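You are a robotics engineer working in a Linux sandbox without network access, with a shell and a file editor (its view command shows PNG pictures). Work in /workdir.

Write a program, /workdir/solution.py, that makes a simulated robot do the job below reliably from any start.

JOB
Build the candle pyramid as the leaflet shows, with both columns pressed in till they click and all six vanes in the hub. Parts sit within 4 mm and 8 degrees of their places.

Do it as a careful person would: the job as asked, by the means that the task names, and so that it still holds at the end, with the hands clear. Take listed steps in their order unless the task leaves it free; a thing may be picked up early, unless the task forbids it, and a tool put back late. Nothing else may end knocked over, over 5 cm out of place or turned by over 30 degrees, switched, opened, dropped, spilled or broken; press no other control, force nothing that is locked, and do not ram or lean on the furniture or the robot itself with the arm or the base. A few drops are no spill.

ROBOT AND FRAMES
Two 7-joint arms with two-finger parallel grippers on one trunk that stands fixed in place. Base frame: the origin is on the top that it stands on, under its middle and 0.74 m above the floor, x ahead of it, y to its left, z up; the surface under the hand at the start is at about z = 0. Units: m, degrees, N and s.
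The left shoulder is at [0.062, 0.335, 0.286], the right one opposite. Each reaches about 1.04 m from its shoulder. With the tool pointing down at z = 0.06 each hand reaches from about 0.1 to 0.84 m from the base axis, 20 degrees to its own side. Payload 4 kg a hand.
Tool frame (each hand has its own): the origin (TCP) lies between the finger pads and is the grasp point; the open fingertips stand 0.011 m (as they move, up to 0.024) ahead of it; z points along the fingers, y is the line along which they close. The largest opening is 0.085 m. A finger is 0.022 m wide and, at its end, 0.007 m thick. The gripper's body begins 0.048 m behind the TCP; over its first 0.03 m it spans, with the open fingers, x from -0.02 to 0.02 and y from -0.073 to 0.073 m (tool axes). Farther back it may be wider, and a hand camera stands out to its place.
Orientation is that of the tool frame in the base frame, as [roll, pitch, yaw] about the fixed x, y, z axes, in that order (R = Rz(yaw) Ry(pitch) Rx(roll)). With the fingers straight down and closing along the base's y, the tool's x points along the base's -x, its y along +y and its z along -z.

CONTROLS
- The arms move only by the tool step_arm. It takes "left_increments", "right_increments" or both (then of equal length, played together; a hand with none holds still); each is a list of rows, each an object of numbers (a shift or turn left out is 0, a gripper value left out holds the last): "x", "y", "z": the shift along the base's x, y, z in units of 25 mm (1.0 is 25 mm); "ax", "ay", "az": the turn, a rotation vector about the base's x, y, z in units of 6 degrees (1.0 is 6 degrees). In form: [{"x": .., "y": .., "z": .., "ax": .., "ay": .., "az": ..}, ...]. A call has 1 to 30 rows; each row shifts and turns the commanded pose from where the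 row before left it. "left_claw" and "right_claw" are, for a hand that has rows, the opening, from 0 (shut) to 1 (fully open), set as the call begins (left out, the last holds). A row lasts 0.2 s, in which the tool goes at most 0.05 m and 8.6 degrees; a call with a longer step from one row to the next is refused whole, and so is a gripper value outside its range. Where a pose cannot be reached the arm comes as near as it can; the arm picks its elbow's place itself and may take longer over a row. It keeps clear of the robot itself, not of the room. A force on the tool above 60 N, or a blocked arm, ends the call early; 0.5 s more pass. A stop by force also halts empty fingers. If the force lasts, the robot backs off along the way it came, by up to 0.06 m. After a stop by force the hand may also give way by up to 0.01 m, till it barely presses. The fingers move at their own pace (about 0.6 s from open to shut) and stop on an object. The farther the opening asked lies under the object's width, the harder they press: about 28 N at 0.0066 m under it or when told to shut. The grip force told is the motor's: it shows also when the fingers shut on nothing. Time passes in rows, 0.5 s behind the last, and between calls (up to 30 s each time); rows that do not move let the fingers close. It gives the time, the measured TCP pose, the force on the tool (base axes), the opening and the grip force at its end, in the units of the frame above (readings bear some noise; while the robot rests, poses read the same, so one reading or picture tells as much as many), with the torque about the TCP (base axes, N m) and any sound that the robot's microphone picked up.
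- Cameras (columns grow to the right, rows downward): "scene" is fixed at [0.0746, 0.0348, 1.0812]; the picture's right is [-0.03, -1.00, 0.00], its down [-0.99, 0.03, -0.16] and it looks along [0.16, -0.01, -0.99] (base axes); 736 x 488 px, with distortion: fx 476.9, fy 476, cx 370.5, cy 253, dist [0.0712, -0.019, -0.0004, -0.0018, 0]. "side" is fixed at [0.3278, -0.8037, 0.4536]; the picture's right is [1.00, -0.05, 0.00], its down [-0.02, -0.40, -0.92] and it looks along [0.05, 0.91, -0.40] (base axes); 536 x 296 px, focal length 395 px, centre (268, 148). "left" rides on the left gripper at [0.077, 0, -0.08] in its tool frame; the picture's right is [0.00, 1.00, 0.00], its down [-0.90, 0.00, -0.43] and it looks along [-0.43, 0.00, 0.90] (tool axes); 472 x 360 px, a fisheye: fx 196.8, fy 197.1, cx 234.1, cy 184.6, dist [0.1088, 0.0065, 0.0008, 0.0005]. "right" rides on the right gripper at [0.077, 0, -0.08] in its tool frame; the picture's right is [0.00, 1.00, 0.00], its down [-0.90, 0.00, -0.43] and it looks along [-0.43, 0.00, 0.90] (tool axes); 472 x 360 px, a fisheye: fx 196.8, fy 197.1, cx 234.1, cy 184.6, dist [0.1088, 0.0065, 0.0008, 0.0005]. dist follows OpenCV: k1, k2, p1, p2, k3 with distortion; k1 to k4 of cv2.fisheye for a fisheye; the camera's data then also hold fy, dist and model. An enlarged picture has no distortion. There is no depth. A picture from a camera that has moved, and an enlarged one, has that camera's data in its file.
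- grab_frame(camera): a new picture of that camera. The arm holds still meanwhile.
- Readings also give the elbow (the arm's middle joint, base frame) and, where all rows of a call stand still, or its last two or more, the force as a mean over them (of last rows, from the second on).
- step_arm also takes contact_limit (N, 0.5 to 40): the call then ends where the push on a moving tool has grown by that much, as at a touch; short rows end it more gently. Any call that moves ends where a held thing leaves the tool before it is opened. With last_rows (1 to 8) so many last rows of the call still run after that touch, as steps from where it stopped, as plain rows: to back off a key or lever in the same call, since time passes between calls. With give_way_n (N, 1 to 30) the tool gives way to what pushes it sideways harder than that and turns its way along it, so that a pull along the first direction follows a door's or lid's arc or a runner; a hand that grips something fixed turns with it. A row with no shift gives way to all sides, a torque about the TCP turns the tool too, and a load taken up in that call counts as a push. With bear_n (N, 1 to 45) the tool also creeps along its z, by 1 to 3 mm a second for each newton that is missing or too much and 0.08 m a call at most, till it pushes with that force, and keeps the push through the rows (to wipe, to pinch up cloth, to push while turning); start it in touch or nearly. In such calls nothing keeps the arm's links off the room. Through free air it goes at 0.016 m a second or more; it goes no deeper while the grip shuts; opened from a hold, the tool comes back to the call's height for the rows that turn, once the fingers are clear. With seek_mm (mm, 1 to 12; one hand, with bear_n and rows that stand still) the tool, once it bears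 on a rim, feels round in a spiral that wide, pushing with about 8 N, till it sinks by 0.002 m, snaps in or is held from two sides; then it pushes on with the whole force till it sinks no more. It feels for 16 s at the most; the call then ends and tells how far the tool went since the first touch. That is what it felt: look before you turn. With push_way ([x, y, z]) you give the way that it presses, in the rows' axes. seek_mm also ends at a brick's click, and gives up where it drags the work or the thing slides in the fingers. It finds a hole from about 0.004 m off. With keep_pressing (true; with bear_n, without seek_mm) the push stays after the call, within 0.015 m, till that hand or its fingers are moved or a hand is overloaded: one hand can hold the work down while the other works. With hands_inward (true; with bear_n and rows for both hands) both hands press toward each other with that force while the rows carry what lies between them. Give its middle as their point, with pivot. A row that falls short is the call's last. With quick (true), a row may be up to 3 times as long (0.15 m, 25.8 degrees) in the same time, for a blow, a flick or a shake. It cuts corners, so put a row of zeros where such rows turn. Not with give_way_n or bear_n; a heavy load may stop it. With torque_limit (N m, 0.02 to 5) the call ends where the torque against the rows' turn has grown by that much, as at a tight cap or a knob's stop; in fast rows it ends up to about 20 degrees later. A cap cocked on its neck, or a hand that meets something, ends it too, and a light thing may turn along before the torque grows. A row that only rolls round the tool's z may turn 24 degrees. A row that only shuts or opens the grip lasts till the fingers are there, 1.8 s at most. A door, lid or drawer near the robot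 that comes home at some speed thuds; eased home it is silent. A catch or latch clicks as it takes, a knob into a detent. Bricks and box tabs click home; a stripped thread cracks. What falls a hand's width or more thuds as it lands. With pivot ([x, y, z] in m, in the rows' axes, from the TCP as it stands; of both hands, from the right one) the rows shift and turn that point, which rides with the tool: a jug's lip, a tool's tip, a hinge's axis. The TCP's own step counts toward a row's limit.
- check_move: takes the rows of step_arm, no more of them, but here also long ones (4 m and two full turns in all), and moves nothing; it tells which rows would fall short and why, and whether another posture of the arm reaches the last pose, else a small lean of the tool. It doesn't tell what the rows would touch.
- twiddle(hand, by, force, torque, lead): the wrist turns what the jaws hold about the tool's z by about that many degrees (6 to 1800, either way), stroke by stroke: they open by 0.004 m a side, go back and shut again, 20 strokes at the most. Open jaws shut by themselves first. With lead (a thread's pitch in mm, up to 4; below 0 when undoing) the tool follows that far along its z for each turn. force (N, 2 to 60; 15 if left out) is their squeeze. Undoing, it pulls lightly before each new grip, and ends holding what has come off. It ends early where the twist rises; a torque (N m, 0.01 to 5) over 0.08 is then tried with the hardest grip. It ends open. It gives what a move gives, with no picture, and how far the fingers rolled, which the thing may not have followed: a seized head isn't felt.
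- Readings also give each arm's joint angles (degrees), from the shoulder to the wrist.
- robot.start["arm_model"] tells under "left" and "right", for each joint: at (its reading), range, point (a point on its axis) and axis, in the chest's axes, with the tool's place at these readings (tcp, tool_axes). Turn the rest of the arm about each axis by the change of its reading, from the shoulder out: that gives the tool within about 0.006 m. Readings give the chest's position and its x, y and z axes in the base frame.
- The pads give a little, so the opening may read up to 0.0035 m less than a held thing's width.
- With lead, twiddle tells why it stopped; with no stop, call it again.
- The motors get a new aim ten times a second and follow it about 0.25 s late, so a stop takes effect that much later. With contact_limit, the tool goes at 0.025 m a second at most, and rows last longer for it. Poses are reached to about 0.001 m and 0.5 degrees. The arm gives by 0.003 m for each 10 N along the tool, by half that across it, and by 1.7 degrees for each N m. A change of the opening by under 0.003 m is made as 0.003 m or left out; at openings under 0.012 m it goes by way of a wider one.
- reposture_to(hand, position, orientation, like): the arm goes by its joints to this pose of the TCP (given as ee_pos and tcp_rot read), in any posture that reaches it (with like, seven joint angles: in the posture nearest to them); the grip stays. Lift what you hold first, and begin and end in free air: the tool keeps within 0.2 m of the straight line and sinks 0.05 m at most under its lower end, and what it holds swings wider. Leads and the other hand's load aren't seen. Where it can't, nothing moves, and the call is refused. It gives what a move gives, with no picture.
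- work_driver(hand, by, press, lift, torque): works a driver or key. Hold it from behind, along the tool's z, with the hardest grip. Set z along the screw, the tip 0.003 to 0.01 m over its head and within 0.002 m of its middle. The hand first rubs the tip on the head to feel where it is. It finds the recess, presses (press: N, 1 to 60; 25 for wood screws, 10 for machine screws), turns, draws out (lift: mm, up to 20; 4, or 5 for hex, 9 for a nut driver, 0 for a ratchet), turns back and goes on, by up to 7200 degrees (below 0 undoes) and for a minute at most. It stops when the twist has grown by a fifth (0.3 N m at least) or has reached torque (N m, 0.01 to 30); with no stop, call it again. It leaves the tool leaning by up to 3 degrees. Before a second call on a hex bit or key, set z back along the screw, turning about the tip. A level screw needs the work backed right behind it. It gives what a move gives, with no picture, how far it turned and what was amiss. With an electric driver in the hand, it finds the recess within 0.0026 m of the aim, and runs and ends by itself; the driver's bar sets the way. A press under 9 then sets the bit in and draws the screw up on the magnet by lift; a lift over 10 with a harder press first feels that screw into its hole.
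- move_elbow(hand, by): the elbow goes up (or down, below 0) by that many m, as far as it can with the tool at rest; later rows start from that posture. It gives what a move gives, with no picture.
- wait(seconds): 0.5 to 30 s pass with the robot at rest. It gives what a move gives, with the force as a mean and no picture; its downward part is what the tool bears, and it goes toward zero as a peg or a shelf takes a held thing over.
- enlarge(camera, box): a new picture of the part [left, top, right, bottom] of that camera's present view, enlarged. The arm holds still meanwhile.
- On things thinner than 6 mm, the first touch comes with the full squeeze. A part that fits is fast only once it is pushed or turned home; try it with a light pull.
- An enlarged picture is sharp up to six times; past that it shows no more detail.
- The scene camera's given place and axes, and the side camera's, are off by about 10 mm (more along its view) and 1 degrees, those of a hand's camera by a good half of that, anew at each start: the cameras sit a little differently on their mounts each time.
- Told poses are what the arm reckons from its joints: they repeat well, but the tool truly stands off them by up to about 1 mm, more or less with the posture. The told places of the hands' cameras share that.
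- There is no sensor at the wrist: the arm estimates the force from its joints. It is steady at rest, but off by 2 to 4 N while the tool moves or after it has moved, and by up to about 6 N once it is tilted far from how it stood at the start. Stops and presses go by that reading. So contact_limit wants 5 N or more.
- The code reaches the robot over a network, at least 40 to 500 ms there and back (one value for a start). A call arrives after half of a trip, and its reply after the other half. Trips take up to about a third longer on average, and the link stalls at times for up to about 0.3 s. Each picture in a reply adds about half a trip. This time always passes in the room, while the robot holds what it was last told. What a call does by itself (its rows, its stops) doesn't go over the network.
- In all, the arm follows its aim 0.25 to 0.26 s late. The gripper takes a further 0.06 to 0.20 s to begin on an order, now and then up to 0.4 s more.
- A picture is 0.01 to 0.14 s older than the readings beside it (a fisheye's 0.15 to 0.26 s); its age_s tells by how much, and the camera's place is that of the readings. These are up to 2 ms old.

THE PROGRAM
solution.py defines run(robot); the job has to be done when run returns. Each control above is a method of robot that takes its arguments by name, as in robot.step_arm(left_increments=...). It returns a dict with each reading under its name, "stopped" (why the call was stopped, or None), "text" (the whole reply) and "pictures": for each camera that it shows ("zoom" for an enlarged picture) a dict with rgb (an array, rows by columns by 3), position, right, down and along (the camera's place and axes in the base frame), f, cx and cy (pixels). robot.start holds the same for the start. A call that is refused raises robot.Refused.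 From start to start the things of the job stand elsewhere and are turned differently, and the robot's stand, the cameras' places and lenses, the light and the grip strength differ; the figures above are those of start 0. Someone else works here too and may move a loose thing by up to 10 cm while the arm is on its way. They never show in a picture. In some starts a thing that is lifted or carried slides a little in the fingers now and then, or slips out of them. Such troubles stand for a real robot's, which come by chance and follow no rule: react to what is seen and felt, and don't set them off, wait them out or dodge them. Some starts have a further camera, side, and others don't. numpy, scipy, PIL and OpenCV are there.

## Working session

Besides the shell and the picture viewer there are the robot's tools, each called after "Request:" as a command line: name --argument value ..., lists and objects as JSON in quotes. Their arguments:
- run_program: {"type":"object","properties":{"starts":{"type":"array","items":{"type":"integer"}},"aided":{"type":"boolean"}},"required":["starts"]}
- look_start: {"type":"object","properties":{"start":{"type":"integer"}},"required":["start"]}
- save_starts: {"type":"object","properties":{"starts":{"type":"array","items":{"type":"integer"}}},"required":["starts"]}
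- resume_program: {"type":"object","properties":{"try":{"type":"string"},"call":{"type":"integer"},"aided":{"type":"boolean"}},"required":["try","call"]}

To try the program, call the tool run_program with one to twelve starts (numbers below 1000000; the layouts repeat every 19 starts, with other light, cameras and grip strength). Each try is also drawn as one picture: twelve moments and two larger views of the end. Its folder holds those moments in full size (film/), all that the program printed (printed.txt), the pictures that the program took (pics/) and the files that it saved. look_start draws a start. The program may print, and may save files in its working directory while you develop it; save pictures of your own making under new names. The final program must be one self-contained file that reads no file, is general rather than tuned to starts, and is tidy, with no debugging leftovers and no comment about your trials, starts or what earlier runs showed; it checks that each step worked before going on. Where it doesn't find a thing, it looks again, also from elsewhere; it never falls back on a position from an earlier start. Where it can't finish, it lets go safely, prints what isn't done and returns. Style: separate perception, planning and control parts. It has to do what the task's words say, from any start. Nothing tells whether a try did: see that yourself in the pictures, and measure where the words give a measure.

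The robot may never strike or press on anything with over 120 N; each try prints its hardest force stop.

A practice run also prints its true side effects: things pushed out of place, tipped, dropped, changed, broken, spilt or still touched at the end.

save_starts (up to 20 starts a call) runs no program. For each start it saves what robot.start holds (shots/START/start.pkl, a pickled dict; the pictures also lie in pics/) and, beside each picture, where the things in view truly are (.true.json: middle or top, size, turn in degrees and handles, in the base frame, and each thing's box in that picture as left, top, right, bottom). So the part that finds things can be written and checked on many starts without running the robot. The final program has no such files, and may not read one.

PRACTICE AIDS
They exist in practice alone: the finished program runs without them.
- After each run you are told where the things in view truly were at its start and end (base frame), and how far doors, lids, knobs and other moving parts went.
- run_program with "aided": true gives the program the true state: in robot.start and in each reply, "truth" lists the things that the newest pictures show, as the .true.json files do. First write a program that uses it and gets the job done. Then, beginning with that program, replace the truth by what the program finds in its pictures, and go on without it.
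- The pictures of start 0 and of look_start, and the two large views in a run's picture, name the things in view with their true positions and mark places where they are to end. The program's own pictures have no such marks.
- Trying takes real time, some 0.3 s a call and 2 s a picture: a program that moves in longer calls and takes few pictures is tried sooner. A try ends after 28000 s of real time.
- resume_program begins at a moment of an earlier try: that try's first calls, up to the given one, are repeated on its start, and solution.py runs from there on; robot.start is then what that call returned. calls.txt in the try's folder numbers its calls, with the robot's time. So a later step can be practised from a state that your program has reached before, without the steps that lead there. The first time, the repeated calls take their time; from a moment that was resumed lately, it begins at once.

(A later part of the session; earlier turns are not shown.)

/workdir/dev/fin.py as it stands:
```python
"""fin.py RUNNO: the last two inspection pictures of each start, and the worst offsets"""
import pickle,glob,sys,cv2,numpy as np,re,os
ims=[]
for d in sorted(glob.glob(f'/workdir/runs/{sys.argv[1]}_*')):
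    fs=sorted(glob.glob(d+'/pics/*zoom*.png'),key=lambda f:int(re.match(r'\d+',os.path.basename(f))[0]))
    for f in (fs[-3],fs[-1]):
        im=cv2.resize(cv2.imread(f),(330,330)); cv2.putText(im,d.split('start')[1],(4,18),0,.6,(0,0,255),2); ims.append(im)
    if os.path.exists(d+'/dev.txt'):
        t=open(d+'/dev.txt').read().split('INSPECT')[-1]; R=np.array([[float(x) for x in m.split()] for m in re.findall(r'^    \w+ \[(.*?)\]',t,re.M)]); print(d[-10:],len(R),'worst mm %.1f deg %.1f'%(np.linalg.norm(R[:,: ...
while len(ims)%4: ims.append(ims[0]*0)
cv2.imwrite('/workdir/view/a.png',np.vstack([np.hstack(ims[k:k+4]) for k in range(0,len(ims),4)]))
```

Request:
run_program --starts '[111,120,103,105,109,110]'

```text
start 111: the program ran to its end; ended at 2237 s after 908 calls; force stops 0; side effects: none; picture: runs/038_start111/film.png
truly, at the start (base frame, m): round pyramid base middle [0.282, -0.045, 0.015], turned -90.0 degrees; red column knob middle [0.111, -0.253, 0.009], turned -173.0 degrees; red column knob middle [0.149, -0.3, 0.009], turned 88.0 degrees; white turntable middle [0.403, -0.204, 0.099], turned -89.0 degrees; small toadstool middle [0.268, -0.403, 0.018], turned -112.0 degrees; small fir tree middle [0.486, -0.027, 0.018], turned 173.0 degrees; small fir tree middle [0.194, -0.25, 0.027], turned -145.0 degrees; red candle middle [0.342, -0.303, 0.034], turned -89.0 degrees; red candle middle [0.343, -0.358, 0.034], turned -89.0 degrees; red candle middle [0.402, -0.302, 0.034], turned -89.0 degrees; red candle middle [0.403, -0.357, 0.034], turned -89.0 degrees; cross bar middle [0.453, -0.045, 0.005], turned -83.0 degrees; red vane hub middle [0.066, -0.082, 0.011], turned -168.0 degrees; wooden vane middle [0.065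, 0.197, 0.007], turned -157.0 degrees; wooden vane middle [0.107, 0.047, 0.007], turned -94.0 degrees; wooden vane middle [0.199, 0.104, 0.007], turned -31.0 degrees
truly, at the end (base frame, m): round pyramid base middle [0.281, -0.045, 0.015], turned -90.0 degrees; red column knob middle [0.281, -0.11, 0.16], turned -158.0 degrees; red column knob middle [0.281, 0.018, 0.162], turned 38.0 degrees; white turntable middle [0.281, -0.045, 0.099], turned 32.0 degrees; small toadstool middle [0.294, -0.067, 0.044], turned 175.0 degrees; small fir tree middle [0.256, -0.046, 0.053], turned -152.0 degrees; small fir tree middle [0.292, -0.023, 0.053], turned -112.0 degrees; red candle middle [0.334, 0.0, 0.046], turned -26.0 degrees; red candle middle [0.227, 0.0, 0.046], turned 107.0 degrees; red candle middle [0.334, -0.09, 0.046], turned -43.0 degrees; red candle middle [0.227, -0.091, 0.046], turned 48.0 degrees; cross bar middle [0.281, -0.046, 0.146], turned -90.0 degrees; red vane hub middle [0.281, -0.045, 0.189], turned -97.0 degrees; wooden vane middle [0.288, 0.015, 0.2], turned 83.0 degrees; wooden vane middle [0.329, -0.081, 0.2], turned -37.0 degrees; wooden vane middle [0.233, -0.009, 0.2], turned 143.0 degrees
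Setback: the knob isn't where it was.
Setback: the right hand found no way to the vane.
Setback: the vane isn't where it was.
The pyramid is built.

start 120: the program ran to its end; ended at 1610 s after 855 calls; force stops 0; side effects: none; picture: runs/038_start120/film.png
truly, at the start (base frame, m): round pyramid base middle [0.307, -0.078, 0.015], turned -90.0 degrees; red column knob middle [0.144, -0.222, 0.009], turned 30.0 degrees; red column knob middle [0.058, -0.408, 0.009], turned 7.0 degrees; white turntable middle [0.599, -0.339, 0.095], turned -143.0 degrees; small toadstool middle [0.435, -0.219, 0.009], turned -91.0 degrees; small fir tree middle [0.315, -0.494, 0.009], turned -149.0 degrees; small fir tree middle [0.177, -0.277, 0.027], turned -155.0 degrees; red candle middle [0.354, -0.367, 0.034], turned -77.0 degrees; red candle middle [0.367, -0.42, 0.034], turned -77.0 degrees; red candle middle [0.412, -0.353, 0.034], turned -77.0 degrees; red candle middle [0.425, -0.407, 0.034], turned -77.0 degrees; cross bar middle [0.466, -0.044, 0.005], turned -99.0 degrees; red vane hub middle [0.123, -0.104, 0.011], turned -52.0 degrees; wooden vane middle [0.272, 0.203, 0.021], turned 90.0 degrees; wooden vane middle [0.139, 0.201, 0.007], turned -14.0 degrees; wooden vane middle [0.342, 0.203, 0.021], turned 90.0 degrees
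truly, at the end (base frame, m): round pyramid base middle [0.307, -0.078, 0.015], turned -90.0 degrees; red column knob middle [0.307, -0.142, 0.16], turned -6.0 degrees; red column knob middle [0.307, -0.014, 0.16], turned 101.0 degrees; white turntable middle [0.307, -0.078, 0.099], turned 151.0 degrees; small toadstool middle [0.32, -0.099, 0.044], turned -56.0 degrees; small fir tree middle [0.283, -0.078, 0.053], turned -145.0 degrees; small fir tree middle [0.32, -0.056, 0.053], turned 165.0 degrees; red candle middle [0.254, -0.033, 0.046], turned 25.0 degrees; red candle middle [0.361, -0.033, 0.046], turned -47.0 degrees; red candle middle [0.361, -0.122, 0.046], turned 164.0 degrees; red candle middle [0.254, -0.123, 0.046], turned 146.0 degrees; cross bar middle [0.307, -0.077, 0.146], turned -90.0 degrees; red vane hub middle [0.307, -0.078, 0.189], turned -147.0 degrees; wooden vane middle [0.257, -0.111, 0.2], turned -147.0 degrees; wooden vane middle [0.361, -0.105, 0.2], turned -27.0 degrees; wooden vane middle [0.358, -0.045, 0.2], turned 33.0 degrees
Setback: the hub isn't where it was.
The pyramid is built.

start 103: the program ran to its end; ended at 1523 s after 818 calls; force stops 1, the hardest at 60 N; side effects: none; picture: runs/038_start103/film.png
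truly, at the start (base frame, m): round pyramid base middle [0.282, 0.055, 0.015], turned -90.0 degrees; red column knob middle [0.165, -0.206, 0.009], turned 104.0 degrees; red column knob middle [0.136, -0.34, 0.009], turned 53.0 degrees; white turntable middle [0.098, -0.123, 0.095], turned -75.0 degrees; small toadstool middle [0.419, 0.05, 0.028], turned 107.0 degrees; small fir tree middle [0.358, -0.303, 0.027], turned -62.0 degrees; small fir tree middle [0.186, -0.155, 0.027], turned 0.0 degrees; red candle middle [0.336, -0.193, 0.034], turned -87.0 degrees; red candle middle [0.338, -0.248, 0.034], turned -87.0 degrees; red candle middle [0.396, -0.19, 0.034], turned -87.0 degrees; red candle middle [0.398, -0.245, 0.034], turned -87.0 degrees; cross bar middle [0.43, 0.048, 0.005], turned -88.0 degrees; red vane hub middle [0.11, -0.02, 0.011], turned -72.0 degrees; wooden vane middle [0.254, 0.436, 0.006], turned 70.0 degrees; wooden vane middle [0.039, 0.114, 0.007], turned -134.0 degrees; wooden vane middle [0.494, 0.401, 0.006], turned -91.0 degrees
truly, at the end (base frame, m): round pyramid base middle [0.282, 0.055, 0.015], turned -90.0 degrees; red column knob middle [0.282, -0.009, 0.16], turned 81.0 degrees; red column knob middle [0.283, 0.119, 0.16], turned 65.0 degrees; white turntable middle [0.282, 0.055, 0.099], turned 30.0 degrees; small toadstool middle [0.295, 0.034, 0.044], turned 124.0 degrees; small fir tree middle [0.258, 0.055, 0.053], turned 32.0 degrees; small fir tree middle [0.295, 0.077, 0.053], turned -18.0 degrees; red candle middle [0.229, 0.011, 0.046], turned -26.0 degrees; red candle middle [0.336, 0.1, 0.046], turned -43.0 degrees; red candle middle [0.336, 0.011, 0.046], turned 137.0 degrees; red candle middle [0.229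, 0.101, 0.046], turned 122.0 degrees; cross bar middle [0.282, 0.055, 0.146], turned -90.0 degrees; red vane hub middle [0.282, 0.055, 0.189], turned -102.0 degrees; wooden vane middle [0.34, 0.074, 0.2], turned 18.0 degrees; wooden vane middle [0.327, 0.015, 0.2], turned -42.0 degrees; wooden vane middle [0.238, 0.096, 0.2], turned 138.0 degrees
Setback: the fingers missed the vane.
The pyramid is built.

start 105: the program ran to its end; ended at 1944 s after 896 calls; force stops 0; side effects: none; picture: runs/038_start105/film.png
truly, at the start (base frame, m): round pyramid base middle [0.337, 0.031, 0.015], turned -93.0 degrees; red column knob middle [0.26, -0.369, 0.009], turned -127.0 degrees; red column knob middle [0.081, -0.214, 0.009], turned -161.0 degrees; white turntable middle [0.591, -0.203, 0.095], turned -131.0 degrees; small toadstool middle [0.306, -0.357, 0.018], turned 5.0 degrees; small fir tree middle [0.156, -0.272, 0.027], turned -56.0 degrees; small fir tree middle [0.225, -0.193, 0.027], turned -177.0 degrees; red candle middle [0.369, -0.246, 0.034], turned -87.0 degrees; red candle middle [0.372, -0.301, 0.034], turned -87.0 degrees; red candle middle [0.429, -0.243, 0.034], turned -87.0 degrees; red candle middle [0.432, -0.298, 0.034], turned -87.0 degrees; cross bar middle [0.481, 0.036, 0.005], turned 80.0 degrees; red vane hub middle [0.106, -0.043, 0.011], turned 81.0 degrees; wooden vane middle [0.183, -0.079, 0.006], turned -98.0 degrees; wooden vane middle [0.475, 0.341, 0.006], turned -168.0 degrees; wooden vane middle [0.37, 0.329, 0.011], turned -100.0 degrees
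truly, at the end (base frame, m): round pyramid base middle [0.335, 0.039, 0.015], turned -93.0 degrees; red column knob middle [0.339, 0.103, 0.16], turned 158.0 degrees; red column knob middle [0.331, -0.025, 0.161], turned -163.0 degrees; white turntable middle [0.334, 0.039, 0.099], turned -152.0 degrees; small toadstool middle [0.359, 0.038, 0.044], turned 63.0 degrees; small fir tree middle [0.321, 0.018, 0.053], turned 103.0 degrees; small fir tree middle [0.323, 0.061, 0.053], turned -101.0 degrees; red candle middle [0.386, -0.009, 0.046], turned -59.0 degrees; red candle middle [0.284, 0.087, 0.046], turned -77.0 degrees; red candle middle [0.278, -0.003, 0.046], turned 161.0 degrees; red candle middle [0.391, 0.081, 0.046], turned 179.0 degrees; cross bar middle [0.334, 0.039, 0.146], turned 87.0 degrees; red vane hub middle [0.334, 0.039, 0.189], turned 130.0 degrees; wooden vane middle [0.314, -0.018, 0.2], turned -110.0 degrees; wooden vane middle [0.275, 0.028, 0.2], turned -170.0 degrees; wooden vane middle [0.354, 0.095, 0.2], turned 70.0 degrees
Setback: the hub isn't where it was.
Setback: the vane isn't where it was.
The pyramid is built.

start 109: the program ran to its end; ended at 2208 s after 1019 calls; force stops 0; side effects: none; picture: runs/038_start109/film.png
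truly, at the start (base frame, m): round pyramid base middle [0.332, -0.095, 0.015], turned -90.0 degrees; red column knob middle [0.178, -0.377, 0.009], turned 104.0 degrees; red column knob middle [0.471, -0.168, 0.009], turned -41.0 degrees; white turntable middle [0.469, -0.249, 0.099], turned -85.0 degrees; small toadstool middle [0.21, -0.424, 0.018], turned -103.0 degrees; small fir tree middle [0.391, -0.466, 0.027], turned 164.0 degrees; small fir tree middle [0.27, -0.264, 0.027], turned 7.0 degrees; red candle middle [0.416, -0.352, 0.034], turned -85.0 degrees; red candle middle [0.42, -0.407, 0.034], turned -85.0 degrees; red candle middle [0.475, -0.347, 0.034], turned -85.0 degrees; red candle middle [0.48, -0.402, 0.034], turned -85.0 degrees; cross bar middle [0.462, -0.041, 0.005], turned 92.0 degrees; red vane hub middle [0.078, -0.141, 0.011], turned 38.0 degrees; wooden vane middle [0.272, 0.202, 0.021], turned 90.0 degrees; wooden vane middle [0.186, 0.143, 0.006], turned -98.0 degrees; wooden vane middle [0.342, 0.202, 0.021], turned 90.0 degrees
truly, at the end (base frame, m): round pyramid base middle [0.333, -0.095, 0.015], turned -91.0 degrees; red column knob middle [0.335, -0.031, 0.16], turned -82.0 degrees; red column knob middle [0.332, -0.159, 0.16], turned -52.0 degrees; white turntable middle [0.333, -0.095, 0.099], turned -151.0 degrees; small toadstool middle [0.32, -0.116, 0.044], turned 167.0 degrees; small fir tree middle [0.358, -0.095, 0.053], turned 76.0 degrees; small fir tree middle [0.321, -0.073, 0.053], turned 113.0 degrees; red candle middle [0.386, -0.141, 0.046], turned -52.0 degrees; red candle middle [0.28, -0.049, 0.046], turned 110.0 degrees; red candle middle [0.388, -0.051, 0.046], turned -10.0 degrees; red candle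 middle [0.279, -0.139, 0.046], turned -8.0 degrees; cross bar middle [0.333, -0.095, 0.146], turned 89.0 degrees; red vane hub middle [0.333, -0.095, 0.189], turned 64.0 degrees; wooden vane middle [0.273, -0.099, 0.2], turned -176.0 degrees; wooden vane middle [0.366, -0.145, 0.2], turned -56.0 degrees; wooden vane middle [0.359, -0.041, 0.2], turned 64.0 degrees
Setback: the vane has turned in the fingers.
Setback: the vane isn't where it was.
Setback: the vane can't be brought to its place as it is held.
The pyramid is built.

start 110: the program ran to its end; ended at 1848 s after 939 calls; force stops 0; side effects: none; picture: runs/038_start110/film.png
truly, at the start (base frame, m): round pyramid base middle [0.332, 0.105, 0.015], turned -90.0 degrees; red column knob middle [0.125, -0.217, 0.009], turned 93.0 degrees; red column knob middle [0.11, -0.029, 0.009], turned 105.0 degrees; white turntable middle [0.581, -0.089, 0.095], turned -32.0 degrees; small toadstool middle [0.447, 0.153, 0.009], turned -48.0 degrees; small fir tree middle [0.203, 0.122, 0.027], turned 122.0 degrees; small fir tree middle [0.162, 0.011, 0.027], turned -60.0 degrees; red candle middle [0.384, -0.152, 0.034], turned -85.0 degrees; red candle middle [0.388, -0.207, 0.034], turned -85.0 degrees; red candle middle [0.443, -0.147, 0.034], turned -85.0 degrees; red candle middle [0.448, -0.202, 0.034], turned -85.0 degrees; cross bar middle [0.479, 0.108, 0.005], turned -87.0 degrees; red vane hub middle [0.181, -0.123, 0.011], turned -159.0 degrees; wooden vane middle [0.288, 0.448, 0.007], turned 136.0 degrees; wooden vane middle [0.506, 0.295, 0.007], turned -81.0 degrees; wooden vane middle [0.196, 0.222, 0.006], turned -114.0 degrees
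truly, at the end (base frame, m): round pyramid base middle [0.334, 0.102, 0.015], turned -89.0 degrees; red column knob middle [0.333, 0.166, 0.161], turned 83.0 degrees; red column knob middle [0.335, 0.038, 0.161], turned 25.0 degrees; white turntable middle [0.334, 0.102, 0.099], turned -88.0 degrees; small toadstool middle [0.309, 0.101, 0.043], turned 157.0 degrees; small fir tree middle [0.347, 0.081, 0.053], turned 136.0 degrees; small fir tree middle [0.345, 0.124, 0.053], turned 23.0 degrees; red candle middle [0.28, 0.056, 0.046], turned 50.0 degrees; red candle middle [0.387, 0.148, 0.047], turned -57.0 degrees; red candle middle [0.388, 0.058, 0.046], turned 133.0 degrees; red candle middle [0.279, 0.146, 0.046], turned 78.0 degrees; cross bar middle [0.333, 0.102, 0.146], turned -89.0 degrees; red vane hub middle [0.333, 0.102, 0.189], turned -139.0 degrees; wooden vane middle [0.277, 0.122, 0.2], turned 161.0 degrees; wooden vane middle [0.379, 0.142, 0.2], turned 41.0 degrees; wooden vane middle [0.288, 0.063, 0.2], turned -139.0 degrees
Setback: the column isn't in the fingers.
Setback: the right hand didn't arrive: stopped in row 6 (right hand): the held thing left the tool; the commanded pose is now the measured one.
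The pyramid is built.
```

```bash
cd /workdir; cmp solution.py /tmp/final_037.py && echo same; cmp solution.py runs/038_start110/solution.py && echo same_as_run; grep -nE "open\(|pickle|truth|TODO|debug|imwrite|start [0-9]" solution.py; grep -n "print(" solution.py; grep -n "^import\|^from" solution.py; cd dev; python3 fin.py 038
```

```text
same
same_as_run
3098:                print(f"Setback: {setback}.")
3112:        print("Not fitted: " + ", ".join(f"{count} {kind}" for kind, count in missing.items()) if missing
3120:        print("Nothing is done: no camera showed the work top.")
6:import collections
7:import contextlib
8:import functools
9:import heapq
10:import itertools
11:import math
12:import re
13:from dataclasses import dataclass, replace
15:import cv2
16:import numpy as np
17:from scipy import ndimage
18:from scipy.spatial import ConvexHull, cKDTree
19:from scipy.spatial.transform import Rotation
```

View /workdir/view/a.png

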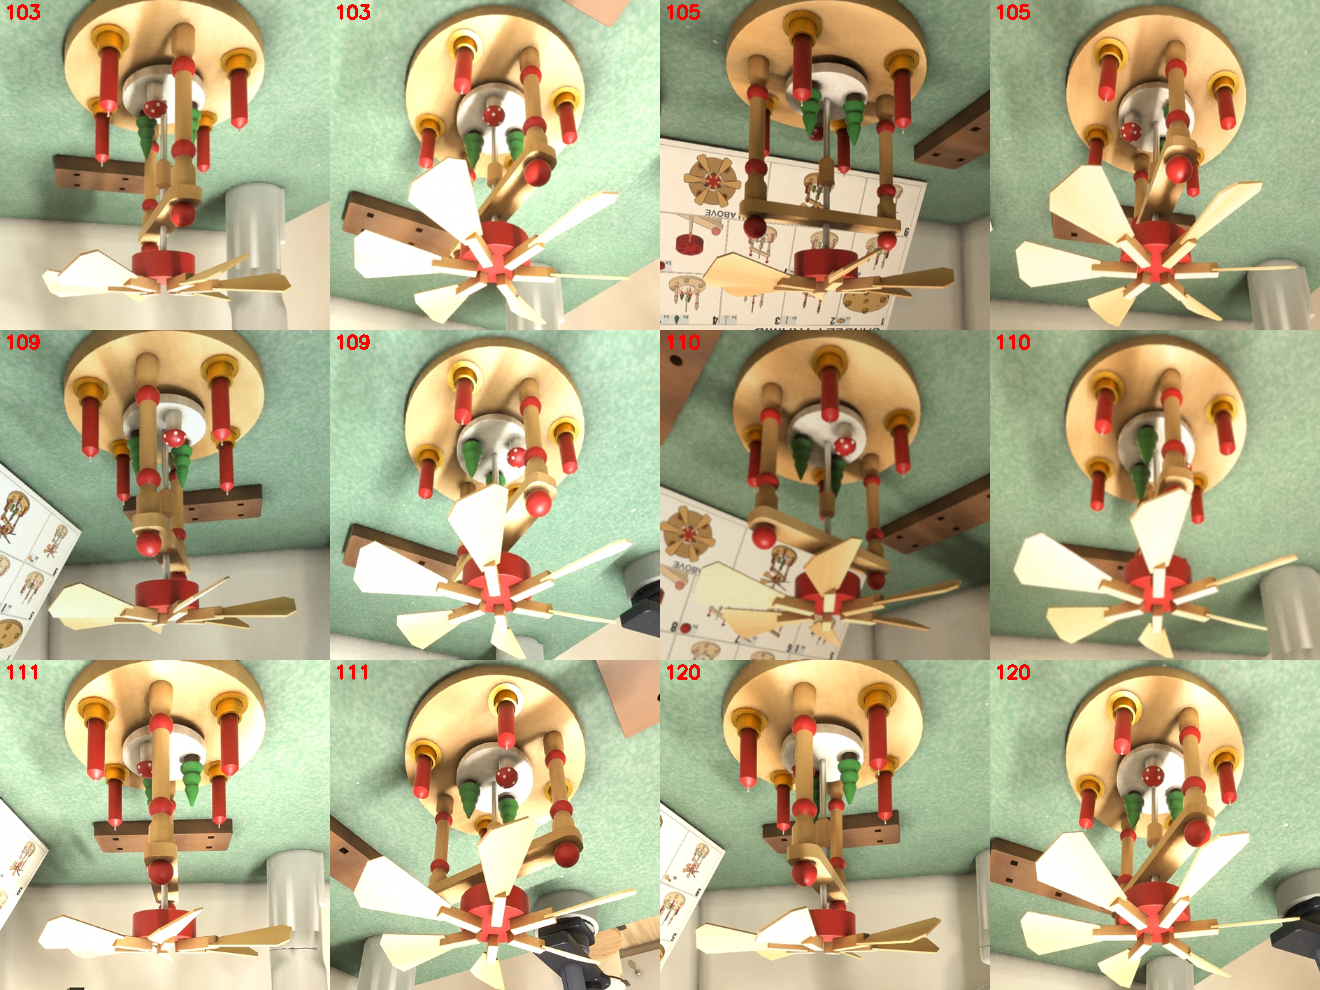

